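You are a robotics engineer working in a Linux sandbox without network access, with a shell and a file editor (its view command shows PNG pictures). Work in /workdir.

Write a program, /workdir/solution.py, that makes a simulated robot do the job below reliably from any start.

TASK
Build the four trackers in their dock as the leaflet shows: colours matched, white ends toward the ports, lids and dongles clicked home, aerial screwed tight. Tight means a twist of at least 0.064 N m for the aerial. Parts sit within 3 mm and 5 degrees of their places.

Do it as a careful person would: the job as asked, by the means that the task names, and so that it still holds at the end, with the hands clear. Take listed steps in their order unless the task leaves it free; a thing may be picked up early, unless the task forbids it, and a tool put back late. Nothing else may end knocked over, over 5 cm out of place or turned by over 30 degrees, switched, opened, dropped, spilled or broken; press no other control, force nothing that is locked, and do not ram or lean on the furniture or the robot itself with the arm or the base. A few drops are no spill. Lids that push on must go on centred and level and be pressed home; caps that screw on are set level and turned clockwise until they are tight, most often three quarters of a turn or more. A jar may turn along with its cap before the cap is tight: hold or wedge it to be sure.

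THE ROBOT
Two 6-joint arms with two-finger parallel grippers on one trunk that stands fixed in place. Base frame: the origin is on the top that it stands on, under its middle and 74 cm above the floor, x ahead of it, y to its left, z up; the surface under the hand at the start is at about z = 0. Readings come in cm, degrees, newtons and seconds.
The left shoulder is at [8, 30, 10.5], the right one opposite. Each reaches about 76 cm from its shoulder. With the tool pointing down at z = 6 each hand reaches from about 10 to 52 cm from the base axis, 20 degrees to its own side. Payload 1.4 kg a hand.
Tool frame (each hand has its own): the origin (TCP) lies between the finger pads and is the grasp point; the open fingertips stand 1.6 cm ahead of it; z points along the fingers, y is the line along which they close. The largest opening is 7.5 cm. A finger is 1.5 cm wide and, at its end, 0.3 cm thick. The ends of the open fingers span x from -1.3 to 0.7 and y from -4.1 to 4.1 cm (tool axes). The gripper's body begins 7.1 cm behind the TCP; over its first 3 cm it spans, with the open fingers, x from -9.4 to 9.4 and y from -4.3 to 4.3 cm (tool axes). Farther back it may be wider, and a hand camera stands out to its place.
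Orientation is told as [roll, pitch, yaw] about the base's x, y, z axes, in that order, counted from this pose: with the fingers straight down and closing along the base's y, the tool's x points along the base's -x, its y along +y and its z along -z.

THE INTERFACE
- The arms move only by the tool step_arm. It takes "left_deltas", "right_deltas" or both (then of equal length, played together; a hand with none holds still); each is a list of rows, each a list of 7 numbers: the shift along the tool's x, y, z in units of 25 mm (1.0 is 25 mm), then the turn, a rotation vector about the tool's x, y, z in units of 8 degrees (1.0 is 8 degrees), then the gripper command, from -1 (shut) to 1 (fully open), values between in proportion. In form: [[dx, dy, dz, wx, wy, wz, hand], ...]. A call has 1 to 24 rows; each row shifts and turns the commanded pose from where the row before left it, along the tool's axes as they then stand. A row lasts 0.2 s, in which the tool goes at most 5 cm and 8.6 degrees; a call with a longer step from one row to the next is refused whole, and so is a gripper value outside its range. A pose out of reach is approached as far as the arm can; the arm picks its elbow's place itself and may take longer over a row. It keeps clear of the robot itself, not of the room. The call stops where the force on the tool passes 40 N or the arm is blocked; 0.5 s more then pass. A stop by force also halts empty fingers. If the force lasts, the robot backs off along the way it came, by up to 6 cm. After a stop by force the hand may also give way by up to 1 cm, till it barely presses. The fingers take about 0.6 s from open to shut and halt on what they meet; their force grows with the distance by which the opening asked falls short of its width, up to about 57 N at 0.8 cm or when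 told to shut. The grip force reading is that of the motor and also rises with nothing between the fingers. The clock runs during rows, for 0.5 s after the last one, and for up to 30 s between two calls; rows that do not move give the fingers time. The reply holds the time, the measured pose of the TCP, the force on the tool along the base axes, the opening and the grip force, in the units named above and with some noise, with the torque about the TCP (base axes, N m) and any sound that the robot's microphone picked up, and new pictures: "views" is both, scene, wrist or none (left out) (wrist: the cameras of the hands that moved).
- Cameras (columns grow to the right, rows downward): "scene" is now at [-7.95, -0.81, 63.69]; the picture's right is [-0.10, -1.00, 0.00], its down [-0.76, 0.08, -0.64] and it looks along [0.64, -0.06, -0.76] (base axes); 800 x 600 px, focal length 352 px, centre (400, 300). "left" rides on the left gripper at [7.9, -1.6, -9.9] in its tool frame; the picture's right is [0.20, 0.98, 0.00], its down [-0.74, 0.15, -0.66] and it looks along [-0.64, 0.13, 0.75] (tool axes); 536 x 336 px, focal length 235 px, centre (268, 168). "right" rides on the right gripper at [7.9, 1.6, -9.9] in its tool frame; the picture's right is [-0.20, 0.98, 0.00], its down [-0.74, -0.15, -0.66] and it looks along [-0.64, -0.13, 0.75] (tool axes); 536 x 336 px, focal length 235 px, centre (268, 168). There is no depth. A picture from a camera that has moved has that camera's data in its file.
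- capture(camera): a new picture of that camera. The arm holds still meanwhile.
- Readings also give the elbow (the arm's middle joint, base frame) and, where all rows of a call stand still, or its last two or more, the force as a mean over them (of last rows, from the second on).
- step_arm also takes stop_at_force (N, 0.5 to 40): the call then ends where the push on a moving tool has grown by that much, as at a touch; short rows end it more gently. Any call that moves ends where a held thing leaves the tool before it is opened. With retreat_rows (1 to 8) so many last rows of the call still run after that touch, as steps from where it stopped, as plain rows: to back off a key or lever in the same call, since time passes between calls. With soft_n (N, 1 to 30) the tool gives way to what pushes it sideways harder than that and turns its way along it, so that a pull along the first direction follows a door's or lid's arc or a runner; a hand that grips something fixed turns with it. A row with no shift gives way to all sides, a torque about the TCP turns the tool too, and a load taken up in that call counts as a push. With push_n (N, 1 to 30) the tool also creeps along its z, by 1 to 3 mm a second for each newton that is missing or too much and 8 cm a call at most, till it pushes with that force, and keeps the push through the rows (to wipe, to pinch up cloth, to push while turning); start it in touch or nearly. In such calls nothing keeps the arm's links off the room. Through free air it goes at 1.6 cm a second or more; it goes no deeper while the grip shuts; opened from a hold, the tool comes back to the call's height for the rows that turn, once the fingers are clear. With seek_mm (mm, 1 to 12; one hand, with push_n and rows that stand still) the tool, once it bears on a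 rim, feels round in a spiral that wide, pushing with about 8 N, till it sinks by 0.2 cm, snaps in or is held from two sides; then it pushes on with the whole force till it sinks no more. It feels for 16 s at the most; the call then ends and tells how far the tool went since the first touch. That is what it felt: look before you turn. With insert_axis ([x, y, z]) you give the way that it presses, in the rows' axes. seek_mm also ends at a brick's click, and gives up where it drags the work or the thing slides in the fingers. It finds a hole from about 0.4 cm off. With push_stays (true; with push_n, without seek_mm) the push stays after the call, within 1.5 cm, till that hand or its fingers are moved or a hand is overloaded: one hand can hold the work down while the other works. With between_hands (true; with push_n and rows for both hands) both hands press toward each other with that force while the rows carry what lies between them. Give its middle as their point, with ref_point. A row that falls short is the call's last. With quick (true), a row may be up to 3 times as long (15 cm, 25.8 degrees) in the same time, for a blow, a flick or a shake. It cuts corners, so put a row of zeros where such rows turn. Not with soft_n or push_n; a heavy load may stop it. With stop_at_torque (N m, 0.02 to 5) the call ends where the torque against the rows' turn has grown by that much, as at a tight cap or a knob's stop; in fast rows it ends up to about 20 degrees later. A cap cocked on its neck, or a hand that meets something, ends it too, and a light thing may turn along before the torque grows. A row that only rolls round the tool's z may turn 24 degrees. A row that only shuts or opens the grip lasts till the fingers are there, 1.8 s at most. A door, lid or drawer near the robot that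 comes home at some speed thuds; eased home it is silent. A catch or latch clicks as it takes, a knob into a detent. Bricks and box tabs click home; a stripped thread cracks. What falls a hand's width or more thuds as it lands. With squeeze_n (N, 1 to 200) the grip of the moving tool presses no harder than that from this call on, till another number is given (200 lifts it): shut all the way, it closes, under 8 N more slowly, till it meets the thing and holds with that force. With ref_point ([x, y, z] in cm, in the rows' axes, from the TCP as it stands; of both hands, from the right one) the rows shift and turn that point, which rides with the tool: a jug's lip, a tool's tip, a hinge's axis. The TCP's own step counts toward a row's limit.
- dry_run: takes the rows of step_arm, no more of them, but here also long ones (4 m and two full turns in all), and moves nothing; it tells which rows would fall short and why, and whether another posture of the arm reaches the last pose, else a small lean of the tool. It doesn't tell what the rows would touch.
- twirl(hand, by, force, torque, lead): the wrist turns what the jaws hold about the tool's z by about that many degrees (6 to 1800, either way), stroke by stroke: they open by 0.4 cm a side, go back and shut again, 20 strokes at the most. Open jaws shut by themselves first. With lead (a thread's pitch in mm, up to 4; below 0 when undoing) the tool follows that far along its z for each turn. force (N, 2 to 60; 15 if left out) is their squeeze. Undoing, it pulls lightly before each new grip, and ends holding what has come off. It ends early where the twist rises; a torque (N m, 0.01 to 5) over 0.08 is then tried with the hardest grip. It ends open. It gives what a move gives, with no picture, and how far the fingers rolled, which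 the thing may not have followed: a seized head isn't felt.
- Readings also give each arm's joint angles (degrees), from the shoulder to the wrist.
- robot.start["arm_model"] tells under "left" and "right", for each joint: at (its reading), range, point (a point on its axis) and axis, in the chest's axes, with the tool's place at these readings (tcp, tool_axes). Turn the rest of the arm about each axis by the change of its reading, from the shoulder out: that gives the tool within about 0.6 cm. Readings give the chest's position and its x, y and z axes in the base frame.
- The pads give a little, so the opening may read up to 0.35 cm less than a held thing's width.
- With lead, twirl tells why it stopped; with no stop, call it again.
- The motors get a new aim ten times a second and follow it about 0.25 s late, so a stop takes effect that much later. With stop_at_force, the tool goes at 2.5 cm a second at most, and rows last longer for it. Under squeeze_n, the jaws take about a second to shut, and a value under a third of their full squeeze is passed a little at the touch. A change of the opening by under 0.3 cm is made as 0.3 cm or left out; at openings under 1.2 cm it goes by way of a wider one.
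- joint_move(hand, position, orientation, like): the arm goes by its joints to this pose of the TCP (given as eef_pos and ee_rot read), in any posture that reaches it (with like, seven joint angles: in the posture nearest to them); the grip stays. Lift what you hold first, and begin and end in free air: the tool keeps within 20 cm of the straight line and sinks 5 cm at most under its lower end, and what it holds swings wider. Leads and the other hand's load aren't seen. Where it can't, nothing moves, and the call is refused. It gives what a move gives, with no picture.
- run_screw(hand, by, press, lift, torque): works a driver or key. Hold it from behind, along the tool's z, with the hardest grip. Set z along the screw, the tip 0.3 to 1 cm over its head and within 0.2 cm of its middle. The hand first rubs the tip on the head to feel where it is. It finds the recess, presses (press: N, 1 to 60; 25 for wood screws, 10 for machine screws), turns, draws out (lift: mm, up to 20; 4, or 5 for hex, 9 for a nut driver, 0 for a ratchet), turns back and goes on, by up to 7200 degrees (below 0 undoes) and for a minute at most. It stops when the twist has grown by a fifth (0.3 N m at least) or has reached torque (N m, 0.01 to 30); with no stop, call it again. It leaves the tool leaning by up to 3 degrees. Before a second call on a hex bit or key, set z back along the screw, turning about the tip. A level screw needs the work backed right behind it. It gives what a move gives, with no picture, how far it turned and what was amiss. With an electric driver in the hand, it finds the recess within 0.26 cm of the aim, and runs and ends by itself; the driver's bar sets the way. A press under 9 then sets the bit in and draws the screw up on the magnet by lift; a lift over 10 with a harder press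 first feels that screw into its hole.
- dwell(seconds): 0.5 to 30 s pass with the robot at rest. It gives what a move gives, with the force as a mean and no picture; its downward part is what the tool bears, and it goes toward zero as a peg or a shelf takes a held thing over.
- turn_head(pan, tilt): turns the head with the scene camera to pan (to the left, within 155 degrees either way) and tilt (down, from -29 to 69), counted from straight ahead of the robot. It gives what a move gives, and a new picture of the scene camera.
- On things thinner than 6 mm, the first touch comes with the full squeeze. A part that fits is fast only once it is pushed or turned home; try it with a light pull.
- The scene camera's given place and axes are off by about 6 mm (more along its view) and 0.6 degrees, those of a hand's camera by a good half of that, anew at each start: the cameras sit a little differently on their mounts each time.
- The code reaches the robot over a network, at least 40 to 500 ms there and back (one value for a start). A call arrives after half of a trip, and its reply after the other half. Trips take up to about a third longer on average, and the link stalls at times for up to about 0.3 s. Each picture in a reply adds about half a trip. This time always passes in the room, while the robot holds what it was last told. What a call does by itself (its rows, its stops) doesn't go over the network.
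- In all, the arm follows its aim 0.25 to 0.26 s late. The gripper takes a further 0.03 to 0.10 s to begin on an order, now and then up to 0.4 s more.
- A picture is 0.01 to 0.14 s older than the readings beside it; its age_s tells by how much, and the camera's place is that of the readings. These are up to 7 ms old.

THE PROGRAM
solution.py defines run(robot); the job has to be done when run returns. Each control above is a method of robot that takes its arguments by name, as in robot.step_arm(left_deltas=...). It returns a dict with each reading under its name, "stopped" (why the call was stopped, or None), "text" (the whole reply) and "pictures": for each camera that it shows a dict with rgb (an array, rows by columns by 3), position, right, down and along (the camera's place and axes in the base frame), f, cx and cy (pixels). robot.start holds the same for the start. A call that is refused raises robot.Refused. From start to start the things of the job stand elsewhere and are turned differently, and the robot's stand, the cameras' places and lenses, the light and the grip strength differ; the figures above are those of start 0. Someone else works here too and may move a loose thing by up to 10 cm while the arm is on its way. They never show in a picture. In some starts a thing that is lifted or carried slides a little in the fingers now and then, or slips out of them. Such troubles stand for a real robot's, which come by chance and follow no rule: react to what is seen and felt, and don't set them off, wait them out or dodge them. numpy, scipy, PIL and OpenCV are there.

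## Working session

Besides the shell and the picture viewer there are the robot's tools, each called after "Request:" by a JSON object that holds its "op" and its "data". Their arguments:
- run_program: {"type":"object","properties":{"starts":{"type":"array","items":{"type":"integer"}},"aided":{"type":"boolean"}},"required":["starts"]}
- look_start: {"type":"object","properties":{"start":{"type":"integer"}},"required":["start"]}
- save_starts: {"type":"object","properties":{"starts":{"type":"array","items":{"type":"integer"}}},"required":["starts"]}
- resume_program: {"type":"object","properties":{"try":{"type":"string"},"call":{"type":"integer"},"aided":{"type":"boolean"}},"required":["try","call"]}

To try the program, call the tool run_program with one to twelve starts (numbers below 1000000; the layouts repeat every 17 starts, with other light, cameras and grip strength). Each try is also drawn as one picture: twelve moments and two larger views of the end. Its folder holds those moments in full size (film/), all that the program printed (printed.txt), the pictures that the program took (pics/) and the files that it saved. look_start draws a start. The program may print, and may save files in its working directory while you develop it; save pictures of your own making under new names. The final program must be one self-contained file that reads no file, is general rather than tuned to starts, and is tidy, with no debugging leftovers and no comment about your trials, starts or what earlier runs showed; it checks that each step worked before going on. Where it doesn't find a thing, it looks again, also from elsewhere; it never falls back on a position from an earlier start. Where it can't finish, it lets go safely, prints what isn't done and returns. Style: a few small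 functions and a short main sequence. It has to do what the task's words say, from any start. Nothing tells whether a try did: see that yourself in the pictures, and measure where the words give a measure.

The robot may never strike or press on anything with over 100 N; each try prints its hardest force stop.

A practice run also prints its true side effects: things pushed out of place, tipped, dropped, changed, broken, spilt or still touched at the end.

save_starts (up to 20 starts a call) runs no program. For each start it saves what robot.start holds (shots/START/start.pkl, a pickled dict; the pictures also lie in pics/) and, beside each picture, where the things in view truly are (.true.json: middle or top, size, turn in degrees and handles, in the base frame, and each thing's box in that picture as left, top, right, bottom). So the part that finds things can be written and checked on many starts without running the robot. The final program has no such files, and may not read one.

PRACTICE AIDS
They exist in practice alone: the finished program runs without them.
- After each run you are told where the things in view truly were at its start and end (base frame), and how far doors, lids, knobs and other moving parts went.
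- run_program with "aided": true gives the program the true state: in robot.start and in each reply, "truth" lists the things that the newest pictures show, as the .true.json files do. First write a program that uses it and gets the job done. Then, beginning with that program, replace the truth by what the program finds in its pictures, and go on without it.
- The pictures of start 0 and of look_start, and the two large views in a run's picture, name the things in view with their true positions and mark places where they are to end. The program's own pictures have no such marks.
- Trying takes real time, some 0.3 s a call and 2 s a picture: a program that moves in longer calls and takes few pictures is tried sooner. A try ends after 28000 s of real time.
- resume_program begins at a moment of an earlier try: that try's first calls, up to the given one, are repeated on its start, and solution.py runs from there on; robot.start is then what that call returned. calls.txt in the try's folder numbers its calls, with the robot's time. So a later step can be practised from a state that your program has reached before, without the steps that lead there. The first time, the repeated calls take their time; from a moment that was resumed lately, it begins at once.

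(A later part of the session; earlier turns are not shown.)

```bash
cd /workdir; cat src/3_vision.py
```

```text
# ---------------------------------------------------------------- Fitting a model to a picture

def tone(rgb):
    """Colour with its brightness played down, so that shading counts for less than paint."""
    return rgb - .6 * rgb.mean(-1, keepdims=True)


def tint(rgb):
    """Colour as saturation plus a little log brightness; the table's is zero."""
    light = rgb.mean(-1, keepdims=True)
    return (rgb - light) / (light + .12) + .25 * np.log(light + .05)


def sample(image, uv):
    flat = uv.reshape(-1, uv.shape[-2], 2).astype(np.float32)
    return cv2.remap(image, flat, None, cv2.INTER_LINEAR).reshape(uv.shape[:-1] + image.shape[2:])


class Shot:
    """A picture, balanced on the table's colour, with its camera's pose and a mask of what the robot leaves free."""

    def __init__(self, picture, camera, hidden=()):
        self.camera, self.T = camera, camera()
        self.f, self.centre = picture['f'], np.array([picture['cx'], picture['cy']]) - .5
        rgb = picture['rgb'].astype(np.float32)
        self.free = np.zeros(rgb.shape[:2], np.float32)
        self.free[3:-3, 3:-3] = 1
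        self.free = self.without(hidden)
        few = rgb[::4, ::4][self.free[::4, ::4] > 0]
        pale = few[few.min(1) >= min(.74, np.median(few.min(1) / (few.max(1) + 1))) * few.max(1)]
        self.rgb = rgb / np.median(pale[pale.sum(1) >= np.percentile(pale.sum(1), 55)], 0)
        self.tone = tone(self.rgb)

    def pixels(self, points):
        p = apply(inv(self.T), points)
        return p[..., :2] / np.maximum(p[..., 2:], .5) * self.f + self.centre

    def rays(self, uv):
        return unit(np.c_[(uv - self.centre) / self.f, np.ones(len(uv))]) @ self.T[:3, :3].T

    def shows(self, points):
        """The share of these points that is in view."""
        return np.mean(sample(self.free, self.pixels(points)[None])[0] * (apply(inv(self.T), points)[:, 2] > 1))

    def without(self, bodies):
        """The free mask, less the hulls of these sets of points."""
        free = self.free.copy()
        for points in bodies:
            points = points[apply(inv(self.T), points)[:, 2] > .5]
            if len(points):
                hull = cv2.convexHull(self.pixels(points).round().astype(np.int32))
                cv2.fillConvexPoly(free, hull, 0)
                cv2.polylines(free, [hull], True, 0, 5)
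        return free


def render(scene, eye, rays):
    depth, colour = np.full(len(rays), 1e5), np.ones((len(rays), 3))
    for model, T in scene:
        d, c = model.cast(T, eye, rays)
        colour[d < depth], depth = c[d < depth], np.minimum(d, depth)
    return depth, colour


def expected_edges(shot, model, T, others):
    """The model's points that should show as edges, their normals in the picture, and the steps in tone there."""
    eye, points = shot.T[:3, 3], apply(T, model.points)
    uv = shot.pixels(points)
    keep = sample(shot.free, uv[None])[0] > .99
    uv, points = uv[keep], points[keep]
    across = unit(shot.pixels(points + .01 * model.tangents[keep] @ T[:3, :3].T) - uv)[:, ::-1] * [1, -1]
    offsets = np.array([-1.4, -.05, .05, 1.4])[:, None, None]
    depth, colour = render([(model, T), *others], eye, shot.rays((uv + offsets * across).reshape(-1, 2)))
    depth, colour = depth.reshape(4, len(uv)), tone(colour).reshape(4, len(uv), 3)
    step = colour[2] - colour[1]
    size = norm(step, axis=1)
    good = ((abs(depth[1:3].min(0) - norm(points - eye, axis=1)) < .08) & (size > .19)
            & (norm(colour[3] - colour[0] - step, axis=1) < .3 * size))
    return points[good], across[good], step[good]


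def find_edges(shot, uv, across, step, reach):
    """Looks across each expected edge for its step; gives where that lies, and whether it was found."""
    s = np.arange(-reach - 1.25, reach + 1.26, .25)
    line = uv[:, None] + s[:, None] * across[:, None]
    profile = sum(sample(shot.tone, line + k * across[:, None, ::-1] * [1, -1]) for k in (-1, 0, 1)) / 3
    change, s, size = profile[:, 8:] - profile[:, :-8], s[4:-4], norm(step, axis=1)
    rise = (change * unit(step)[:, None]).sum(2)
    merit = np.minimum(rise, size[:, None]) + .1 * rise - .5 * np.sqrt(np.maximum((change ** 2).sum(2) - rise ** 2, 0))
    peak = (rise[:, 1:-1] >= rise[:, 2:]) & (rise[:, 1:-1] > rise[:, :-2]) & (sample(shot.free, line)[:, 5:-5] > .99)
    k, i = np.arange(len(uv)), np.where(peak, merit[:, 1:-1] * (1 - .4 * (s[1:-1] / reach) ** 2), -1).argmax(1) + 1
    window = np.clip(i[:, None] + np.arange(-4, 5), 0, len(s) - 1)
    weight = np.maximum(rise[k[:, None], window] - .6 * rise[k, i][:, None], 1e-9)
    offset = (weight * s[window]).sum(1) / weight.sum(1)
    return uv + offset[:, None] * across, peak[k, i - 1] & (merit[k, i] > .02 + .12 * size)


def doubt(*spread):
    """The covariance of a pose that may be off by so many cm along, and so many degrees about, its axes."""
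    return np.diag(np.r_[spread[:3], np.radians(spread[3:])] ** 2)


def sweep(shot, edges, pivot, covariance):
    """Tries many random moves about a pivot, ever finer; gives the pivot's pose that meets the edges best."""
    points, across, step = (a[::1 + len(a) // 150] for a in edges)
    points, root, best = apply(inv(pivot), points), np.linalg.cholesky(covariance), np.zeros(6)
    for scale, gap, count in ((1.2, 3.5, 2000), (.35, 2.2, 700), (.12, 1.5, 300)):
        draws = np.vstack([best, best + scale * rng.normal(size=(count, 6))])
        moves = draws @ root.T
        moved = points @ Rotation.from_rotvec(moves[:, 3:]).as_matrix().transpose(0, 2, 1) + moves[:, None, :3]
        uv = shot.pixels(apply(pivot, moved))
        change = sample(shot.tone, uv + gap * across) - sample(shot.tone, uv - gap * across)
        merit = np.maximum(1 - norm(change - .85 * step, axis=2) / norm(step, axis=1), 0) * sample(shot.free, uv)
        best = draws[(merit.mean(1) - .002 * (draws ** 2).sum(1)).argmax()]
    return pivot @ pose(root @ best)


def fit(shot, edges_at, T, covariance, pivot=None):
    """Fits a pose near T to the edges in a picture. The covariance is that of the pivot, a frame fixed to it.

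    Gives the pose, the share of edges that agree, and the information about the pivot's pose.
    """
    prior = shift(*T[:3, 3]) if pivot is None else pivot
    pivot, offset, firmness = prior, inv(prior) @ T, inv(covariance)
    for reach in (0, 3.5, 2, 1.5):
        edges = edges_at(pivot @ offset)
        if len(edges[0]) < 6:
            return T, 0., np.zeros((6, 6))
        if not reach:
            pivot = sweep(shot, edges, pivot, covariance)
            continue
        points, across = apply(inv(pivot), edges[0]), edges[1]
        target, found = find_edges(shot, shot.pixels(edges[0]), across, edges[2], reach)
        for scale in np.geomspace(reach / 2, max(.4, reach / 6), 5):
            to_camera = inv(shot.T) @ pivot
            p = apply(to_camera, points)
            miss = ((shot.pixels(apply(pivot, points)) - target) * across).sum(1)
            pull = np.c_[across, -(across * p[:, :2]).sum(1) / p[:, 2]] * shot.f / p[:, 2:] @ to_camera[:3, :3]
            J = np.c_[pull, np.cross(points, pull)]
            weight = found / (1 + (miss / scale) ** 2) ** 2 / (2 * scale) ** 2
            information = J.T * weight @ J
            gradient = J.T @ (weight * miss) + firmness @ vector(inv(prior) @ pivot)
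            pivot = pivot @ pose(-np.linalg.solve(information + firmness, gradient))
    return pivot @ offset, np.mean(found & (abs(miss) < .8)), information


def fit_model(shot, model, T, covariance, others=(), pivot=None):
    return fit(shot, lambda T: expected_edges(shot, model, T, others), T, covariance, pivot)


def likeness(shot, model, T):
    """How well the colours of a model's upper faces agree with the picture, each colour counting the same."""
    above, eye = T[:3, 3] + [0, 0, 1000], shot.T[:3, 3]
    rays = unit(grid(*[np.linspace(-1, 1, 41) * norm(model.half)] * 2, [-1000]))
    depth, colour = model.cast(T, above, rays)
    patches = np.float32(colour.sum(1) * (depth < 1e5)).reshape(41, 41)
    inner = (cv2.morphologyEx(patches, cv2.MORPH_GRADIENT, np.ones((3, 3))).ravel() == 0) & (depth < 1e5)
    points, colour = above + rays[inner] * depth[inner, None], colour[inner]
    uv = shot.pixels(points)[None]
    free = sample(shot.free, uv)[0] > .99
    shown = free & (abs(model.cast(T, eye, unit(points - eye))[0] - norm(points - eye, axis=1)) < .05)
    errors = norm(sample(shot.rgb, uv)[0] - colour, axis=1)
    marks = [np.median(errors[shown & (colour == c).all(1)]) for c in np.unique(colour[shown], axis=0)]
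    return np.mean(1 / (1 + (np.array(marks) / .35) ** 2)) * min(1, .3 + free.mean()) if marks else 0.


def recognise(shot, name, T, covariance, others=()):
    """Fits a thing near T, and finds out which way round it lies."""
    model = MODELS[name]
    T, agreed, _ = fit_model(shot, model, T, covariance, others)
    twin = max(twins(name[0]), key=lambda twin: likeness(shot, model, T @ twin))
    if np.trace(twin) < 3.9:
        T, agreed, _ = fit_model(shot, model, T @ twin, doubt(.15, .15, .12, .7, .7, 3), others)
    return Thing(name, T, np.sqrt(agreed) * likeness(shot, model, T))


def camera_mount(picture, name):
    """The hand camera's pose on the tool, from the outline of the open fingers."""
    shot = Shot(picture, shift)
    lines = [(1, 2, .1, .9, 8), (2, 3, .1, .55, 8), (4, 0, .3, .7, 3), (5, 4, .4, .94, 12), (0, 1, .5, .5, 1)]
    points, tangents = np.array([((FINGER[a] + t * (FINGER[b] - FINGER[a]) + [0, 3.75, 0]) * [1, s, 1],
                                  (FINGER[b] - FINGER[a]) * [s, 1, s])
                                 for s in (-1, 1) for a, b, *span in lines for t in np.linspace(*span)]).transpose(1, 0, 2)

    def edges_at(T):
        across = unit(shot.pixels(apply(T, points + .01 * tangents)) - shot.pixels(apply(T, points)))[:, ::-1] * [1, -1]
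        return apply(T, points), across, np.full((len(points), 3), .25)
    T, quality, _ = fit(shot, edges_at, inv(MOUNT[name]), doubt(.2, .2, .45, .18, .18, .18), np.eye(4))
    return inv(T), quality


# ---------------------------------------------------------------- Finding things anywhere in a picture

CELL = .2
PLAN = np.stack(np.meshgrid(np.arange(-26, 82, CELL), np.arange(-86, 86, CELL), [0.], indexing='ij'), -1)[:, :, 0]
PALETTE = {**HUES, 'wood': WOOD, 'dark': (.3, .3, .33), 'table': (1, 1, 1), 'shade': (.72, .72, .72), 'tan': (1, .88, .7)}


class PlanView:
    """A picture laid flat on a level plane, with each cell named after the nearest colour of the palette."""

    def __init__(self, shot, height, hidden=(), region=True):
        self.shot, self.points = shot, PLAN + [0, 0, height]
        uv, ahead = shot.pixels(self.points), (self.points - shot.T[:3, 3]) @ shot.T[:3, 2] > 1
        self.free = (sample(shot.without(hidden), uv) > .99) & ahead & region
        self.tint, self.label = np.zeros(PLAN.shape, np.float32), np.full(PLAN.shape[:2], -1)
        self.tint[self.free] = seen = tint(sample(shot.rgb, uv)[self.free])
        shades = tint(np.array(list(PALETTE.values())))
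        self.label[self.free] = ((shades ** 2).sum(1) - 2 * seen @ shades.T).argmin(1)

    def blobs(self, colour, least, most):
        """The cells of each patch of a colour whose area lies between these bounds."""
        mask = cv2.morphologyEx(np.uint8(self.label == list(PALETTE).index(colour)), cv2.MORPH_OPEN, np.ones((2, 2)))
        _, index, stats, _ = cv2.connectedComponentsWithStats(cv2.morphologyEx(mask, cv2.MORPH_CLOSE, np.ones((3, 3))))
        return [np.argwhere(index[i:i + h, j:j + w] == n) + [i, j]
                for n, (j, i, w, h, area) in enumerate(stats) if n and least < area * CELL ** 2 < most]

    def draw(self, model, T, border=1):
        """How a model would show: the first cell of its window, which cells it covers, and their tints."""
        eye, corners = self.shot.T[:3, 3], apply(T, CORNERS * model.half)
        flat = eye + (corners - eye) * ((self.points[0, 0, 2] - eye[2]) / np.minimum(corners[:, 2:] - eye[2], -3))
        cells = np.clip((flat - PLAN[0, 0])[:, :2] / CELL, border, np.array(PLAN.shape[:2]) - border - 2).astype(int)
        first, last = cells.min(0) - border, cells.max(0) + border + 2
        points = self.points[first[0]:last[0], first[1]:last[1]]
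        depth, colour = model.cast(T, eye, unit(points.reshape(-1, 3) - eye))
        covered = (depth < 1e5).reshape(points.shape[:2])
        return first, covered, tint(colour * .9).reshape(points.shape) * covered[..., None]

    def window(self, first, size):
        return slice(first[0], first[0] + size[0]), slice(first[1], first[1] + size[1])

    def background(self, window):
        bare = self.tint[window][self.label[window] > list(PALETTE).index('dark')]
        return np.median(bare, 0) if len(bare) else np.zeros(3)

    def match(self, model, T, cells):
        """Slides a model over a patch: gives how much of the picture it explains at best, and its pose there."""
        first, covered, tints = self.draw(model, T)
        play = np.maximum((np.ptp(cells, axis=0) - covered.shape) // 2, 0) + 9
        start = np.maximum(first - play, 0)
        window = self.window(start, covered.shape + 2 * play)
        picture = np.dstack([self.tint[window] - self.background(window), np.ones_like(self.free[window])])
        template = np.dstack([2 * tints, -(tints ** 2).sum(2)])
        gain = cv2.matchTemplate(np.float32(picture * self.free[window][..., None]), np.float32(template), cv2.TM_CCORR)
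        best = np.unravel_index(gain.argmax(), gain.shape)
        return gain.max(), shift(*(start + best - first) * CELL) @ T

    def erase(self, model, T):
        first, covered, _ = self.draw(model, T, 3)
        window, near = self.window(first, covered.shape), cv2.dilate(np.uint8(covered), np.ones((5, 5))) > 0
        self.free[window][near], self.label[window][near] = False, -1


def explain(view, cells, names, tumbled):
    """The thing, out of these, that explains a patch best."""
    eye, middle = view.shot.T[:3, 3], view.points[tuple(cells.T)].mean(0)
    found = []
    for name in names:
        for rest in resting_poses(name, tumbled):
            place = eye + (middle - eye) * (rest[2, 3] - eye[2]) / (middle[2] - eye[2])
            yaws = range(0, {'rack': 360, 'aerial': 1 if rest[2, 2] > .9 else 360}.get(name[0], 180), 18)
            tries = [view.match(MODELS[name], shift(*place[:2]) @ turn('z', yaw) @ rest, cells) for yaw in yaws]
            found.append((*max(tries, key=lambda t: t[0]), name))
    best = max(gain for gain, _, _ in found)
    things = [recognise(view.shot, name, T, doubt(.25, .25, .12, .7, .7, 5)) for gain, T, name in found if gain > .85 * best]
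    return max(things, key=lambda thing: thing.quality, default=None)


def find_things(view, known=(), tumbled=False):
    """The loose things on the table, other than the known ones."""
    for thing in known:
        view.erase(thing.model, thing.T)
    searches = [('wood', 12, 110, [('rack', None)])]
    searches += [(colour, 7, 60, [('shell', colour), ('dongle', colour)]) for colour in HUES]
    searches += [('dark', 4, 110, [('lid', None), ('battery', None), ('aerial', None)])] * 2
    searches += [(colour, 1.5, 14, [('dongle', colour)]) for colour in HUES]
    things, tried = [], set()
    for colour, least, most, names in searches:
        for cells in view.blobs(colour, least, most):
            if (key := (*cells[0], len(cells))) not in tried and view.free[tuple(cells.T)].mean() > .6:
                tried.add(key)
                thing = explain(view, cells, names, tumbled)
                if thing and thing.quality > .45:
                    things.append(thing)
                    view.erase(thing.model, thing.T)
    return things


def find_dock(shot):
    """Takes each coloured patch for one of the dock's marks, at every heading. Gives a pose and its merit."""
    view = PlanView(shot, DOCK_TOP)
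    marks = {colour: [(x, -5.9), (x - 1.425, PORT_Y), (x + 1.425, PORT_Y)] for colour, x in BAYS.items()}
    probes = [(p, HUES[colour]) for colour in BAYS for p in marks[colour] + [(BAYS[colour] + s, -5.9) for s in (-1.4, 1.4)]]
    probes += [(p, GREY) for p in product((-13.6, -7, 0, 7, 13.6), (-5.7, 2))]
    points, wanted = np.array([p for p, _ in probes]), tint(np.array([c for _, c in probes]))
    turns = np.array([turn('z', yaw)[:2, :2].T for yaw in np.arange(0, 360, 1.5)])
    best = np.eye(4), 0.
    for colour in BAYS:
        for cells, mark in product(view.blobs(colour, .6, 8), marks[colour]):
            middle = PLAN[tuple(cells.T)].mean(0)[:2]
            seen = sample(view.tint, (((points - mark) @ turns + middle - PLAN[0, 0, :2]) / CELL)[..., ::-1])
            merit = np.exp(-(norm(seen - wanted, axis=2) / .4) ** 2).mean(1)
            if merit.max() > best[1]:
                best = shift(*middle, DOCK_TOP) @ turn('z', 1.5 * merit.argmax()) @ shift(*-np.array(mark)), merit.max()
    return best


def find_leaflet(shot):
    """Searches for the leaflet's pattern of ink. Gives the pose of its foot (y points away) and its merit."""
    light = cv2.GaussianBlur(np.log(shot.rgb.mean(2) + .1), (0, 0), 2.5)
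    points = apply(BOARD, np.pad(np.vstack([INK, PAPER]), ((0, 0), (0, 1))))
    pattern = unit(np.r_[np.full(len(INK), -1 / len(INK)), np.full(len(PAPER), 1 / len(PAPER))])
    tries = grid(np.arange(14, 68, 1.5), np.arange(-48, 48, 1.5), np.arange(-156, -23, 4))
    for step in (.5, .15, 0):
        merit = np.zeros(len(tries))
        for yaw in np.unique(tries[:, 2]):
            these = tries[:, 2] == yaw
            uv = shot.pixels(apply(turn('z', yaw), points) + (tries[these] * [1, 1, 0])[:, None])
            seen, free = sample(light, uv), sample(shot.free, uv)
            seen = (seen - (seen * free).sum(1, keepdims=True) / (free.sum(1, keepdims=True) + 1e-6)) * free
            merit[these] = seen @ pattern / np.hypot(norm(seen, axis=1), .4)
        best = tries[merit.argmax()]
        tries = best + grid(*[range(-5, 6)] * 3) * [step, step, 2.5 * step]
    return shift(*best[:2]) @ turn('z', best[2]), merit.max()
```

```bash
cd /workdir; cat src/4_arm.py src/5_cell.py
```

```text
# ---------------------------------------------------------------- An arm

class Arm:
    """One arm, commanded in the joint angles that it reads; `tool` and `solve` link these to its true poses."""

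    def __init__(self, cell, name):
        self.cell, self.name, self.side, self.balls = cell, name, SIDE[name], hand_balls(name)
        self.mount = camera_mount(cell.reply['pictures'][name], name)[0]
        self.command, self.opening, self.held = self.reading(), 7.5, None
        self.assume(np.zeros(18))

    def assume(self, error):
        """Takes it that the base, the joints' zeros and the hand are off by this much."""
        self.base, self.zeros, self.flange = about([6, 30 * self.side, 10.5], pose(error[:6])), error[6:12], pose(error[12:])

    def read(self, what):
        return self.cell.reply[f'{self.name}_{what}']

    def reading(self):
        roll, pitch, yaw = self.read('ee_rot')
        return joints(self.side, shift(*self.read('eef_pos')) @ turn('z', yaw) @ turn('y', pitch) @ turn('x', roll) @ DOWN)

    def frames(self, q):
        F = self.base @ np.array(links(self.side, q + self.zeros))
        F[6] = F[6] @ self.flange
        return F

    def tool(self, q=None):
        return self.frames(self.reading() if q is None else q)[6]

    def solve(self, T, force=None, point=None):
        """The joint angles for a true tool pose, at which the tool is to exert a force at a point."""
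        q = joints(self.side, inv(self.base) @ T @ inv(self.flange)) - self.zeros
        return q if force is None else q + wind_up(self.side, q, force, point)

    def limbs(self, q):
        """The arm as obstacles."""
        F = self.frames(q)
        return [capsule(F[1, :3, 3], F[2, :3, 3], 5), capsule(apply(F[2], [-4, 0, 0]), F[3, :3, 3], 6),
                capsule(F[3, :3, 3], apply(F[6], [-4, 0, -9]), 6), block(F[6] @ shift(0, 0, -5), [9.5, 7, 7], 1)]

    def clearance(self, q, blocks, opening, load=(), floor=0.):
        """The least gap that the arm, with points of a load, keeps from obstacles, the table and its own shoulder."""
        F = self.frames(q)
        hand = apply(F[6], np.vstack([self.balls[:, :3] + self.balls[:, 4:] * [0, opening / 2, 0], *load]))
        radii = np.r_[self.balls[:, 3], np.zeros(len(load))]
        shoulder = np.array([FOOT[self.name], block(F[1] @ shift(z=UPPER / 2), [0, 0, UPPER / 2], 4.7)])
        near = blocks[distances(apply(F[6], [[0, 0, -7]]), blocks)[:, 0] < 21]
        limb = np.vstack([np.linspace(apply(F[2], [-4, 0, 0]), F[3, :3, 3], 5), F[[2, 4], :3, 3]])
        gaps = distances(hand, np.vstack([shoulder, near])).min(0)
        return min((np.minimum(gaps, hand[:, 2] - floor) - radii).min(), distances(limb, blocks).min() - 4.5)

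    # Moving

    def play(self, *legs, look=False, **options):
        """Runs straight in the joints through legs, each its end and its least number of rows."""
        rows = []
        for end, least in legs:
            path = [links(self.side, q)[6] for q in np.linspace(self.command, end, 9)]
            pace = np.max([apart(a, b) for a, b in zip(path, path[1:])], axis=0) * 8 / [3.2, 7]
            path = [links(self.side, q)[6] for q in np.linspace(self.command, end, max(least, int(pace.max()) + 1) + 1)]
            steps = [vector(inv(a) @ b) / ([2.5] * 3 + [np.radians(8)] * 3) for a, b in zip(path, path[1:])]
            rows += [[*step.tolist(), self.opening / 3.75 - 1] for step in steps]
            self.command = end
        while rows:
            views = {'views': 'wrist'} if look and len(rows) <= 24 else {}
            reply = self.cell.call('step_arm', **{f'{self.name}_deltas': rows[:24]}, **views, **options)
            if reply['stopped'] or 'out of reach' in reply['text']:
                self.command = self.reading()
                raise Trouble(f"the {self.name} arm stopped: {reply['stopped'] or 'out of reach'}")
            rows = rows[24:]
        return self.shot() if look else None

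    def grip(self, opening, **options):
        self.opening = min(opening, 7.5)
        return self.play((self.command, 1), **options)

    def anchor(self):
        """Makes the robot's commanded pose agree with `command` again."""
        self.command = self.reading()
        self.cell.call('joint_move', hand=self.name, position=self.read('eef_pos'), orientation=self.read('ee_rot'),
                       like=self.read('joint angles'))

    def route(self, goal, opening, margin):
        """Joint angles that lead to the goal clear of everything, on as low a way as is found."""
        blocks, opening = self.cell.obstacles(self), max(opening, self.opening)
        load = apply(self.held.T, CORNERS * self.held.model.half) if self.held else ()
        ends = np.array([self.command, goal])
        gap = lambda q: self.clearance(q, blocks, opening, load, 1.5)
        least = np.array([gap(q) for q in ends]) - .1

        def clear(a, b):
            path = np.linspace(a, b, int(abs(b - a) @ [.45, .4, .35, .2, .15, .1]) + 2)
            return all(slack(q) > 0 and gap(q) > min(margin, *(least + .04 * abs(q - ends).max(1)))
                       for q in rng.permutation(path[1:]))

        lifted = [[self.solve(shift(z=z) @ self.tool(q)) for q in ends] for z in (3, 6, 10)]
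        raised = [ends - [0, angle, 0, 0, 0, 0] for angle in (12, 25, 40)]
        folded = [np.c_[ends[:, :1], [PARK[1:]] * 2]]
        choices = [[], *([np.mean(pair, 0)] for pair in lifted), *lifted, *raised, *folded]
        choices += [np.array(pair) + rng.normal(0, [25, 15, 20, 25, 25, 30], (2, 6)) for pair in (raised + folded) * 60]
        for vias in choices:
            path = [self.command, *vias, goal]
            if all(slack(q) > 0 for q in vias) and all(clear(a, b) for a, b in zip(path, path[1:])):
                return path[1:]
        raise Trouble(f'the {self.name} arm found no clear way')

    def travel(self, goal, opening=None, margin=1.5, look=False):
        opening = self.opening if opening is None else min(opening, 7.5)
        path = self.route(goal, opening, margin)
        self.opening = opening
        return self.play(*((q, 2) for q in path), look=look)

    def descent(self, T, lag=None):
        """Legs that come down on a pose always in the same way, so that the joints trail by a known lag; and that lag."""
        aside, q = np.array([1.5, 0, 0, 0, 1.5, 1.5]), self.solve(T)
        if lag is None:
            lag = np.clip((q - self.solve(shift(z=1) @ T) - aside) / 2, -FRICTION, FRICTION)
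        above = [self.solve(shift(z=z) @ T) + lag for z in (1.5, .6)]
        return [(above[0] + aside, 2), (above[1], 3), (q + lag, 2)], lag

    def hover(self, T, lag=None):
        """Comes down to a pose in free air; gives the picture from there and a better lag."""
        legs, lag = self.descent(T, lag)
        return self.play(*legs, look=True), lag + .6 * (self.solve(T) - self.reading())

    def rise(self, height, look=False):
        T = self.tool(self.command)
        return self.play(*((self.solve(shift(z=z) @ T), 2) for z in (min(1, height / 2), height)), look=look)

    def shot(self):
        q, width = self.reading(), self.read('width')
        hand = [(FINGER[part] + [0, width / 2, 0]) * [1, s, 1] for s in (-1, 1) for part in ([0, 1, 2, 4, 5, 6], [2, 3, 5, 6])]
        hand.append([[x, y, z] for x, z in ((1, -6.5), (0, -14)) for y in (-6.5, 6.5)])
        picture = self.cell.reply['pictures'][self.name]
        return Shot(picture, lambda: self.tool(q) @ self.mount, [apply(self.tool(q), part) for part in hand])


# ---------------------------------------------------------------- The robot and what it knows of its surroundings

# How far things may be off at first: the dock (x, y, turn), the head's camera, and each arm's base, zeros and hand.
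UNKNOWN = np.r_[3, 3, .05, .5, .5, .9, [.009] * 3,
                np.tile([.3, .3, .3, .015, .015, .005, .5, .7, 1, 1.5, 2.5, 2.5, *[.04] * 3, *[.003] * 3], 2)]
UNEXPLAINED = doubt(.06, .06, .05, .12, .12, .12)
HEAD_AIMS = [(0, 52), (-45, 52), (45, 52), (-100, 69), (100, 69)]
FROM_BASE = norm(abs(PLAN[..., :2] - [6, 0]) - [0, 30], axis=2)


class Cell:
    """Holds the loose things, the fitted ones (in the dock's frame), and a running estimate of all that is UNKNOWN."""

    def __init__(self, robot):
        self.robot, self.reply, self.sounds, self.setbacks = robot, robot.start, '', 0
        self.arms = [Arm(self, name) for name in SIDE]
        self.loose, self.fitted, self.origin, self.leaflet = [], [], None, None
        self.belief, self.variance, self.head = np.zeros(45), np.eye(45), np.eye(4)

    def call(self, control, **arguments):
        try:
            self.reply = getattr(self.robot, control)(**arguments)
        except self.robot.Refused as refusal:
            raise Trouble(f'{control} was refused: {refusal}')
        self.sounds += str(self.reply.get('heard', ''))
        return self.reply

    def assume(self, belief):
        error = belief * UNKNOWN
        self.dock, self.head = self.origin @ pose([*error[:2], 0, 0, 0, error[2]]), pose(error[3:9])
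        for arm, part in zip(self.arms, error[9:].reshape(2, 18)):
            arm.assume(part)

    def assembly(self, dock=None):
        """The parts that are in the dock."""
        return [Thing(thing.name, (self.dock if dock is None else dock) @ thing.T) for thing in self.fitted]

    def furniture(self):
        return [block(self.dock @ shift(z=-DOCK_TOP / 2), DOCK.half * [1, 1, .5]),
                block(self.leaflet @ BOARD @ shift(0, 15.3, -3), [21, 15.3, 3]), *STAND]

    def obstacles(self, arm, but=None):
        """What an arm has to keep clear of while the other one is parked."""
        other = self.arms[arm is self.arms[0]]
        blocks = [b for thing in self.loose + self.assembly() if thing is not but for b in thing.blocks()]
        wall = block(self.leaflet @ shift(0, 31), [150, 10, 90])
        return np.array(blocks + self.furniture() + other.limbs(PARK) + [FOOT[other.name], wall])

    def body(self, *arms):
        blocks = STAND + list(FOOT.values()) + [limb for arm in arms for limb in arm.limbs(arm.reading())]
        return [outline(b) for b in blocks]

    def whim(self):
        """A random cost, so that what has failed is not tried in just the same way again."""
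        return rng.uniform(0, 2 * self.setbacks)

    def park(self, but=None):
        for arm in self.arms:
            if arm is not but and abs(arm.command - PARK).max() > 4:
                arm.travel(PARK)

    # Looking

    def sight_dock(self, shot, others=()):
        """Fits the dock in a picture and learns from it. Gives its pose as the picture has it, or None."""
        def expect(belief):
            self.assume(belief)
            return inv(shot.camera()) @ self.dock

        def linearise(belief):
            moved = [expect(belief + step) for step in 1e-3 * np.eye(45)]
            here = expect(belief)
            return here, np.array([vector(inv(here) @ T) for T in moved]).T / 1e-3

        here, H = linearise(self.belief)
        shot.T, others = shot.camera(), [(thing.model, thing.T) for thing in [*self.assembly(), *others]]
        prior = 3 * (H @ self.variance @ H.T + UNEXPLAINED) + doubt(.2, .2, .1, .2, .2, .4)
        seen, agreed, information = fit_model(shot, DOCK, self.dock, prior, others, self.dock)
        if agreed < .55:
            return None
        seen, noise, belief = inv(shot.T) @ seen, inv(information + 1e-3 * np.eye(6)) + UNEXPLAINED, self.belief
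        for again in (True, False):
            gain = self.variance @ H.T @ inv(H @ self.variance @ H.T + noise)
            belief = self.belief + gain @ (vector(inv(here) @ seen) + H @ (belief - self.belief))
            if again:
                here, H = linearise(belief)
        self.belief, self.variance = belief, self.variance - gain @ H @ self.variance + np.diag([1e-5] * 3 + [1e-4] * 42)
        self.assume(belief)
        shot.T = shot.camera()
        return shot.T @ seen

    def notice(self, shot, reach, tumbled=False):
        """Brings the loose things up to date with a picture, as far from the camera as `reach`."""
        eye, kept, seen = shot.T[:3, 3], [], []
        hidden = [outline(b) for b in self.furniture()[:2]] + [apply(t.T, CORNERS * t.model.half) for t in self.assembly()]
        for thing in self.loose:
            if norm(thing.T[:3, 3] - eye) > reach or shot.shows(apply(thing.T, thing.model.points)) < .75:
                kept.append(thing)
                continue
            again = recognise(shot, thing.name, thing.T, doubt(.7, .7, .15, 1, 1, 3), self.around(thing))
            seen += [again] * bool(again.quality > .55)
        region = (norm(PLAN - eye, axis=2) < reach) & (FROM_BASE < 72) & (apply(inv(self.leaflet), PLAN)[..., 1] < 20)
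        view = PlanView(shot, 1, hidden + self.body(), region)
        self.unseen &= ~view.free
        seen += find_things(view, seen, tumbled)
        self.loose = []
        for thing in sorted(seen + kept, key=lambda thing: -thing.quality - .25 * (thing in seen)):
            if not any(thing.overlaps(other) for other in self.loose):
                self.loose.append(thing)

    def around(self, thing):
        """The models that may hide a thing or show behind it."""
        near = [t for t in self.loose + self.assembly() if t is not thing and norm(t.T[:3, 3] - thing.T[:3, 3]) < 9]
        on_dock = distances(thing.T[None, :3, 3], np.array(self.furniture()[:1]))[0, 0] < 5
        return [(t.model, t.T) for t in near] + [(DOCK, self.dock)] * bool(on_dock)

    def head_shot(self, pan, tilt):
        picture = self.call('turn_head', pan=pan, tilt=tilt)['pictures']['scene']
        given = pose(vector(frame(picture['position'], unit(picture['down']), unit(picture['along']))))
        return Shot(picture, lambda: given @ self.head, self.body(*self.arms))

    def survey(self, tumbled=False):
        """Looks over the whole table with the head; the arms are parked."""
        shots = [self.head_shot(*aim) for aim in HEAD_AIMS]
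        if self.origin is None or all([self.sight_dock(shot) is None for shot in shots[:3]]):
            (dock, merit), shot = max(((find_dock(shot), shot) for shot in shots), key=lambda found: found[0][1])
            if merit < .45:
                raise Trouble('the dock is not to be seen')
            dock = fit_model(shot, DOCK, dock, doubt(.5, .5, .6, .6, .6, 1.5))[0]
            self.origin = shift(*dock[:2, 3], DOCK_TOP) @ turn('z', yaw_of(dock))
            self.belief[:3], self.variance[:3], self.variance[:, :3] = 0, 0, 0
            self.variance[:3, :3] = np.eye(3)
            for shot in shots[:3]:
                self.sight_dock(shot)
        for shot in shots:
            shot.T = shot.camera()
        self.leaflet = max((find_leaflet(shot) for shot in shots[:3]), key=lambda found: found[1])[0]
        self.unseen = np.ones(PLAN.shape[:2], bool)
        for shot in shots:
            self.notice(shot, 115, tumbled)

    def viewpoints(self, arm, target, margin):
        """Some postures from which a hand's camera has a point in view."""
        blocks, found = self.obstacles(arm), []
        for _ in range(2500):
            R = turn('z', rng.uniform(0, 360)) @ DOWN @ turn('y', rng.normal(0, 16)) @ turn('x', rng.normal(0, 13))
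            camera = R @ arm.mount
            ray = camera[:3, :3] @ [rng.uniform(-.5, .5), rng.uniform(-.45, 0), 1]
            T = shift(*target + ray * rng.uniform(15, 22) / min(ray[2], -.01) - camera[:3, 3]) @ R
            q = arm.solve(T)
            if unit(ray)[2] < -.4 and slack(q) > 5 and arm.clearance(q, blocks, 7.5, floor=1.5) > margin:
                found.append(q)
            if len(found) == 25:
                break
        return sorted(found, key=lambda q: norm(arm.tool(q)[:3, 3] - target))[:15]

    def calibrate(self, arm):
        """Shows the dock to a hand's camera from several sides."""
        self.park(but=arm)
        been, sighted = [], 0
        for _ in range(12):
            margin = 3 if sighted < 2 else 2
            choices = self.viewpoints(arm, apply(self.dock, [rng.uniform(-8, 8), 0, 0]), margin)
            if choices:
                been.append(max(choices, key=lambda q: min((norm(q - other) for other in been), default=0)))
                sighted += self.sight_dock(arm.travel(been[-1], margin=margin, look=True)) is not None
            if sighted == 6:
                return
        if sighted < 3:
            raise Trouble(f'the {arm.name} hand cannot see the dock')

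    def explore(self):
        """Looks with a hand at the likeliest place that no picture has shown."""
        bare = distances(PLAN[::5, ::5].reshape(-1, 3), np.array(self.furniture() + list(FOOT.values()))).min(0) > 1.5
        likely = bare.reshape(FROM_BASE[::5, ::5].shape) * np.exp(-(norm(PLAN[::5, ::5] - [30, 0, 0], axis=2) / 35) ** 2)
        likely *= self.unseen[::5, ::5] & (apply(inv(self.leaflet), PLAN[::5, ::5])[..., 1] < 0)
        likely *= cv2.blur(np.float32(likely > 0), (5, 5)) ** 2
        target = PLAN[::5, ::5].reshape(-1, 3)[likely.argmax()]
        self.unseen &= norm(PLAN - target, axis=2) > 4
        for arm in sorted(self.arms, key=lambda arm: -arm.side * target[1]):
            for q in self.viewpoints(arm, target, 2.5)[:1]:
                self.park(but=arm)
                return self.notice(arm.travel(q, 7.5, look=True), 38, tumbled=True)

    def find(self, name):
        """The loose things of this name. If none is known, looks again, and from elsewhere."""
        for search in range(10):
            found = [thing for thing in self.loose if thing.name == name]
            if found:
                return found
            if search:
                self.explore()
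            else:
                self.park()
                self.survey(tumbled=True)
        raise Trouble('it is not to be found')
```

```bash
cd /workdir; cat src/6_plan.py; cat tp3.py fake.py tp4.py
```

```text
# ---------------------------------------------------------------- Choosing an arm, a grasp and a way

Grasp = namedtuple('Grasp', 'T width yaw tilt')  # T: the tool's pose in the thing's frame
# `goal` is a pose in the dock's frame or, with `aside`, one on the table; `final` is the grasp there.
Move = namedtuple('Move', 'cost arm thing grasp final goal aside', defaults=[False])
TILTS = (0, -8, 8, -16, 16, -24, 24, -31, 31, -38, 38)
NEVER = 1e3


def grasp_of(thing, yaw, tilt):
    """The fingers close along the thing's y at yaw 0; with a tilt above 0 the hand leans away from its camera."""
    half = thing.model.half
    height = SEATS[thing.kind].grip - half[2] + .55 * abs(np.sin(np.radians(tilt))) * (thing.kind != 'dongle')
    return Grasp(shift(z=height) @ turn('z', yaw) @ DOWN @ turn('y', tilt) @ inv(TIP), 2 * half[int(yaw % 180 == 0)], yaw, tilt)


def upright_grasps(thing):
    return [grasp_of(thing, yaw, tilt) for yaw in range(0, 360, 45 if thing.kind == 'aerial' else 90) for tilt in TILTS]


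def lying_grasps(thing):
    """Grasps of a lying dongle by its rear, from which its plug can be swung down."""
    grasps = [grasp_of(thing, yaw, s * tilt) for yaw in range(0, 360, 90) for s in (1, -1) for tilt in (57, 66, 78, 90, 105, 120)]
    return [grasp for grasp in grasps if (thing.T @ grasp.T)[2, 2] < -.75]


def effort(arm, tool, blocks, opening, high):
    """What it costs to come down to a tool pose from a height: more with tilt, near limits and near obstacles."""
    postures = [arm.solve(shift(z=z) @ tool) for z in (0, .7, high / 2, high)]
    room = min(map(slack, postures))
    if room < 2.5 or arm.clearance(postures[0], blocks, opening) < -.05:
        return NEVER
    gap = min(arm.clearance(q, blocks, opening) for q in postures[1:])
    return NEVER * (gap < .1) + (np.arccos(-tool[2, 2].clip(-1, 1)) / .25) ** 2 + max(0, 14 - room) ** 2 / 30 + 12 * max(0, .6 - gap)


def berth(thing):
    """How much wider than a thing the fingers open to take it, and from how far above they come."""
    return (3.2, 7.5) if thing.kind == 'aerial' else (1.2, 5)


def pick_effort(arm, thing, grasp, blocks):
    spare, high = berth(thing)
    return effort(arm, thing.T @ grasp.T, blocks, grasp.width + spare, high)


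def endings(cell, thing, place):
    """The moves that would bring a thing to a place in the dock, if it could be picked up so."""
    seat, moves = SEATS[thing.kind], []
    for arm in cell.arms:
        blocks = cell.obstacles(arm, but=thing)
        for grasp in upright_grasps(thing):
            tool = shift(z=seat.rest) @ cell.dock @ place @ grasp.T
            cost = effort(arm, tool, blocks, grasp.width + seat.spare, seat.rim - seat.rest + 2.5) + cell.whim()
            if cost < NEVER and slack(arm.solve(tool, [0, 0, -seat.push - 4], apply(tool, TIP[:3, 3]))) > 0:
                for angle in seat.turns:
                    final = grasp_of(thing, grasp.yaw + angle, grasp.tilt)
                    moves.append(Move(cost, arm, thing, final, final, place @ turn('z', -angle)))
    moves.sort(key=lambda move: move.cost)
    if thing.kind == 'dongle' and thing.T[2, 2] < .7:
        return [move._replace(grasp=grasp, cost=move.cost + (abs(grasp.tilt) - 57) / 5) for move in moves
                for grasp in lying_grasps(thing) if grasp.yaw == move.final.yaw % 360 and abs(grasp.tilt) <= 90]
    return moves


def swing(wall, start, end, lean, thickness):
    """Tool poses that swing a dongle down against a wall: its tilt in the fingers goes from start to end, its lean to 0."""
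    length, way, poses = SEATS['dongle'].grip, np.sign(start - end), []
    for k in np.linspace(0, 1, 6):
        sin, cos = np.sin(np.radians(lean * (1 - k))), np.cos(np.radians(lean * (1 - k)))
        tip = shift(0, max(length * sin + .21 * cos, (length - 1.1) * sin + thickness * cos), .5 + length * cos)
        tilt = start + k * (end - start) - way * lean * (1 - k)
        poses.append(wall @ tip @ turn('z', -90 * way) @ DOWN @ turn('y', tilt) @ inv(TIP))
    return poses


def plan_swing(cell, move, start):
    """The best place along the dock's sides to stand a held dongle up: the wall's pose (y points out) and the tool's."""
    walls = [cell.dock @ turn('z', angle) @ shift(x, DOCK.half[int(angle % 180 == 0)], -DOCK_TOP)
             for angle in range(0, 360, 90) for x in (np.arange(-12, 13, 3) if angle % 180 == 0 else (-4, 0, 4))]
    blocks, thickness, options = cell.obstacles(move.arm, but=move.thing), 1.445 - move.grasp.width / 2, []
    for wall, lean in product(walls, np.minimum([60, 45, 72], abs(start - move.final.tilt) + np.array([0, -12, 12]))):
        poses = swing(wall, start, move.final.tilt, lean, thickness)
        room = min(slack(move.arm.solve(T)) for T in (poses[0], poses[-1]))
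        if room > 4 and distances(apply(wall, [[0, 1.8, 1], [0, 3.6, 1]]), blocks).min() > 1.6:
            options.append((max(0, 20 - room) + max(0, lean - 60) + 60 * (1 + poses[0][2, 2]) + cell.whim(), wall, poses))
    for _, wall, poses in sorted(options, key=lambda option: option[0]):
        ends = shift(*1.5 * wall[:3, 1]) @ poses[0], poses[0], poses[3], poses[-1]
        if all(effort(move.arm, T, blocks, move.grasp.width + .8, 3.5) < 12 for T in ends):
            return wall, poses


def cheapest(cell, thing, ends, but):
    """The best of these endings for which a thing can be picked up where it is."""
    blocks, picks, moves = {arm: cell.obstacles(arm, but) for arm in cell.arms}, {}, []
    for move in ends:
        if move.cost < min((m.cost + 4 for m in moves), default=NEVER):
            key = move.arm, move.grasp.yaw % 360, move.grasp.tilt
            if key not in picks:
                picks[key] = pick_effort(move.arm, thing, move.grasp, blocks[move.arm])
            moves.append(move._replace(cost=move.cost + picks[key]))
    for move in sorted(moves, key=lambda move: move.cost)[:12]:
        if move.cost < NEVER and (move.grasp.tilt == move.final.tilt or plan_swing(cell, move, move.grasp.tilt)):
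            return move


def levelled(thing):
    """The pose of a thing set down at the origin on the face that is lowest now."""
    up = thing.T[2, :3]
    axis = np.eye(3)[abs(up).argmax()] * np.sign(up[abs(up).argmax()])
    return shift(z=abs(axis) @ thing.model.half) @ inv(frame([0, 0, 0], np.roll(axis, 1), axis))


def free_spots(cell, thing):
    """Poses in which a thing could be set down in the middle of the table, the likelier ones first."""
    spots = grid(np.arange(12, 50, 2.5), np.arange(-36, 37, 3), [1])
    room = distances(spots, cell.obstacles(cell.arms[0], but=thing)).min(0) - norm(thing.model.half[:2])
    spots = spots[(room > 1 + 1.5 * (thing.kind == 'dongle')) & (apply(inv(cell.leaflet), spots)[:, 1] < -5)]
    options = [(norm(spot - [28, 0, 0]) + rng.uniform(0, 25), *spot[:2], yaw) for spot in spots for yaw in range(0, 360, 30)]
    return [shift(x, y) @ turn('z', yaw) @ levelled(thing) for _, x, y, yaw in sorted(options)]


def relay(cell, thing, ends):
    """A move to a place on the table from where one of these endings is easier."""
    blocks, moves = {arm: cell.obstacles(arm, but=thing) for arm in cell.arms}, []
    grasps = upright_grasps(thing) if thing.T[2, 2] > .7 else lying_grasps(thing)
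    picks = [(pick_effort(arm, thing, grasp, blocks[arm]) + cell.whim(), arm, grasp) for arm in cell.arms for grasp in grasps]
    picks = sorted((pick for pick in picks if pick[0] < NEVER), key=lambda pick: pick[0])[:8]
    for T in free_spots(cell, thing)[:300 if picks else 0]:
        there = Thing(thing.name, T)
        cost, arm, grasp = min(((cost + pick_effort(arm, there, grasp, blocks[arm]), arm, grasp) for cost, arm, grasp in picks),
                               key=lambda put: put[0])
        onward = cost < NEVER and cheapest(cell, there, ends, thing)
        if onward:
            moves.append(Move(cost + onward.cost, arm, thing, grasp, grasp, T, aside=True))
            if len(moves) == 12 or moves[-1].cost < picks[0][0] + ends[0].cost + 2:
                break
    return min(moves, key=lambda move: move.cost, default=None)


def spare_port_endings(cell, thing, place):
    """Moves that stand a dongle in another free port, where it can be taken by its other faces."""
    for port in (place_of('dongle', colour) for colour in BAYS):
        there = Thing(thing.name, cell.dock @ port)
        if norm(port - place) > 1 and all(norm(t.T[:3, 3] - port[:3, 3]) > 1 for t in cell.fitted):
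            if cheapest(cell, there, endings(cell, there, place), thing):
                yield from endings(cell, thing, port)


def plan(cell, things, place):
    """The next move toward filling a place in the dock with one of these things."""
    options = []
    for thing in things:
        ends = endings(cell, thing, place)
        if thing.kind == 'dongle' and thing.T[2, 2] < .7 and not (ends and ends[0].cost < 8):
            ends += [move._replace(cost=move.cost + 6) for move in spare_port_endings(cell, thing, place)]
        ends.sort(key=lambda move: move.cost)
        move = cheapest(cell, thing, ends, thing)
        options.append((move.cost + 10 * (1 - thing.quality) if move else NEVER - thing.quality, move, thing, ends))
    for cost, move, thing, ends in sorted(options, key=lambda option: option[0]):
        if ends and not (move and move.cost < ends[0].cost + 10):
            aside = relay(cell, thing, ends)
            move = aside if aside and not (move and move.cost < aside.cost + 4) else move
        if move:
            return move
    raise Trouble('no arm can bring it to its place')


from tp1 import *
import prog
class FCell(Cell):
    def __init__(c,s):
        c.dock,c.leaflet,out=layout(s); c.arms=[FArm(c,n) for n in SIDE]; c.loose=[Thing(n,T) for n,T in out]; c.fitted=[]; c.setbacks=0
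def why(c,th,place,e,L):
    t=th[0]; print('  FAIL',t.name,t.T[:3,3].round(1),round(yaw_of(t.T)),e)
    if 'way' in str(e):
        tb=e.__traceback__
        while tb.tb_next: tb=tb.tb_next
        f=tb.tb_frame.f_locals; a=f['self']; print('   ',f['ends'].round(),[a.tool(q)[:3,3].round() for q in f['ends']],f['least'],a.held is not None, [round(slack(q)) for q in f['ends']]); return
    ends=endings(c,t,place); print('    ends',len(ends),[(m.arm.name[0],m.final.yaw,m.final.tilt,m.grasp.tilt,round(m.cost)) for m in ends[:5]])
    near=sorted((round(float(distances(t.T[None,:3,3],np.array(o.blocks())).min()),1),o.kind) for o in c.loose if o is not t)[:3]; print('    near',near,'leaf',apply(inv(c.leaflet),t.T[:3,3]).round(1),'dock',apply(inv(c.dock),t.T[:3,3]).round(1))
    sp,high=berth(t)
    for a in c.arms:
        B=c.obstacles(a,t); o=[]
        for g in (upright_grasps(t) if t.T[2,2]>.7 else lying_grasps(t)):
            Q=[a.solve(shift(z=z)@t.T@g.T) for z in(0,.7,high/2,high)]
            if slack(Q[0])>-3: o.append('%d,%d:%.0f/%.0f/%.1f/%.1f'%(g.yaw,g.tilt,slack(Q[0]),slack(Q[3]),a.clearance(Q[0],B,g.width+sp),min(a.clearance(q,B,g.width+sp) for q in Q[1:])))
        if o: print('    ',a.name,*o[:26])
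def sim(s,verbose=False):
    c=FCell(s); o=[]; t0=time.time(); hi=0
    def go(arm,T,op):
        nonlocal hi
        for a in c.arms:
            if a is not arm and abs(a.command-PARK).max()>1: a.route(PARK,a.opening,1.5); a.command=PARK.copy()
        q=arm.solve(T); p=arm.route(q,op,1.5); arm.command=q; arm.opening=op; hi=max(hi,len(p)); return len(p)
    for kind in SEATS:
        cols=[None] if kind=='aerial' else sorted(BAYS,key=lambda k:norm(abs(apply(c.dock,[BAYS[k],4.4,0])[:2]-[6,0])-[0,30]))
        for col in cols:
            name=(kind,col if kind in('shell','dongle') else None); place=place_of(kind,col); txt=''
            try:
                for stage in range(4):
                    th=[t for t in c.loose if t.name==name]
                    if not th: txt='absent'; break
                    m=plan(c,th,place); sp,high=berth(m.thing)
                    n1=go(m.arm,shift(z=high)@m.thing.T@m.grasp.T,m.grasp.width+sp); c.loose.remove(m.thing); m.arm.held=Thing(name,inv(m.grasp.T)); m.arm.opening=m.grasp.width
                    if m.grasp.tilt!=m.final.tilt:
                        wall,poses=plan_swing(c,m,m.grasp.tilt); go(m.arm,shift(*1.5*wall[:3,1]+[0,0,3.5])@poses[0],m.grasp.width); m.arm.command=m.arm.solve(shift(z=3.5)@poses[-1]); m.arm.held=Thing(name,inv(m.final.T))
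                    G=m.goal if m.aside else c.dock@m.goal
                    n2=go(m.arm,shift(z=3.3)@G@m.final.T,m.grasp.width); m.arm.held=None; m.arm.command=m.arm.solve(shift(z=high)@G@m.final.T)
                    txt+='%s%d%s(%.0f)'%(m.arm.name[0].upper() if m.aside else m.arm.name[0],m.grasp.tilt,'>%d'%m.final.tilt if m.final.tilt!=m.grasp.tilt else '',m.cost)
                    if not m.aside and norm(m.goal[:3,3]-place[:3,3])<.1: c.fitted.append(Thing(name,place)); break
                    c.loose.append(Thing(name,G)); txt+='+'
            except Trouble as e:
                txt+='!!'+str(e)[:22]; 
                if verbose: why(c,th,place,e,locals())
                for a in c.arms: a.held=None; a.command=PARK.copy()
            o.append(txt)
        o.append('|')
    print(s,'%.0fs'%(time.time()-t0),*o,flush=True)
if __name__=='__main__':
    for s in list(map(int,sys.argv[1:])) or range(17): sim(s,True)
"""offline layouts for the planner"""
import pickle,os
from prog import *
from lay import *
from tv2 import tname
import tv2
def layout(s):
    f=f'/workdir/v/lay{s}.pkl'
    if not os.path.exists(f):
        from tv1 import shot_of
        keep=tv2.run(s); th=truths(s); out=[]
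        for t in th:
            n=tname(t)
            if n:
                T=shift(*t['centre'])@turn('z',t['yaw'])
                if n[0]=='dongle': T=T@(turn('x',90) if t['centre'][2]<.8 else turn('x',90)@turn('z',90))
                out.append((n,T))
        for k in keep:
            if k.quality>.6 and sum(n==k.name for n,_ in out)<STOCK[k.name] and all(norm(T[:2,3]-k.T[:2,3])>3.5 or n!=k.name for n,T in out): out.append((k.name,k.T))
        d=[t for t in th if 'dock' in t['name']][0]; W=shift(*d['centre'][:2],2.5)@turn('z',d['yaw'])
        l=[t for t in th if t['name']=='leaflet']
        if l: L=shift(*l[0]['centre'][:2])@turn('z',l[0]['yaw'])@shift(0,-9.65)
        else: L=max([find_leaflet(shot_of(views(s)[i])) for i in(4,5,6)],key=lambda x:x[1])[0]
        pickle.dump((W,L,out),open(f,'wb'))
    return pickle.load(open(f,'rb'))
if __name__=='__main__':
    for s in range(17):
        W,L,out=layout(s); print(s,len(out),W[:2,3],round(yaw_of(W)),L[:2,3].round(),round(yaw_of(L)))
from tp3 import *
def detail(c,a,tool,op,but):
    q=a.solve(tool); F=a.frames(q); B=c.obstacles(a,but)
    hand=apply(F[6],a.balls[:,:3]+a.balls[:,4:]*[0,op/2,0]); D=distances(hand,B)-a.balls[:,3]; i,j=np.unravel_index(D.argmin(),D.shape)
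    limb = np.vstack([np.linspace(apply(F[2], [-4, 0, 0]), F[3, :3, 3], 5), F[[2, 4], :3, 3]]); L=distances(limb,B)-4.5; k,l=np.unravel_index(L.argmin(),L.shape)
    z=hand[:,2]-a.balls[:,3]
    print('q',q.round(),'blk %.1f'%D.min(),B[i,9:].round(1),a.balls[j].round(1),'table %.1f'%z.min(),a.balls[z.argmin()].round(1),'limb %.1f'%L.min(),B[k,9:].round(1),l,'all %.1f'%a.clearance(q,B,op))
if __name__=='__main__':
  for s,n in((8,'red'),(16,'red'),(6,'yellow')):
    c=FCell(s); t=[t for t in c.loose if t.name==('dongle',n)][0]
    for y,tl in((270,-120),(90,120),(90,105),(270,-105)):
        g=grasp_of(t,y,tl); detail(c,c.arms[1],t.T@g.T,3,t)
```

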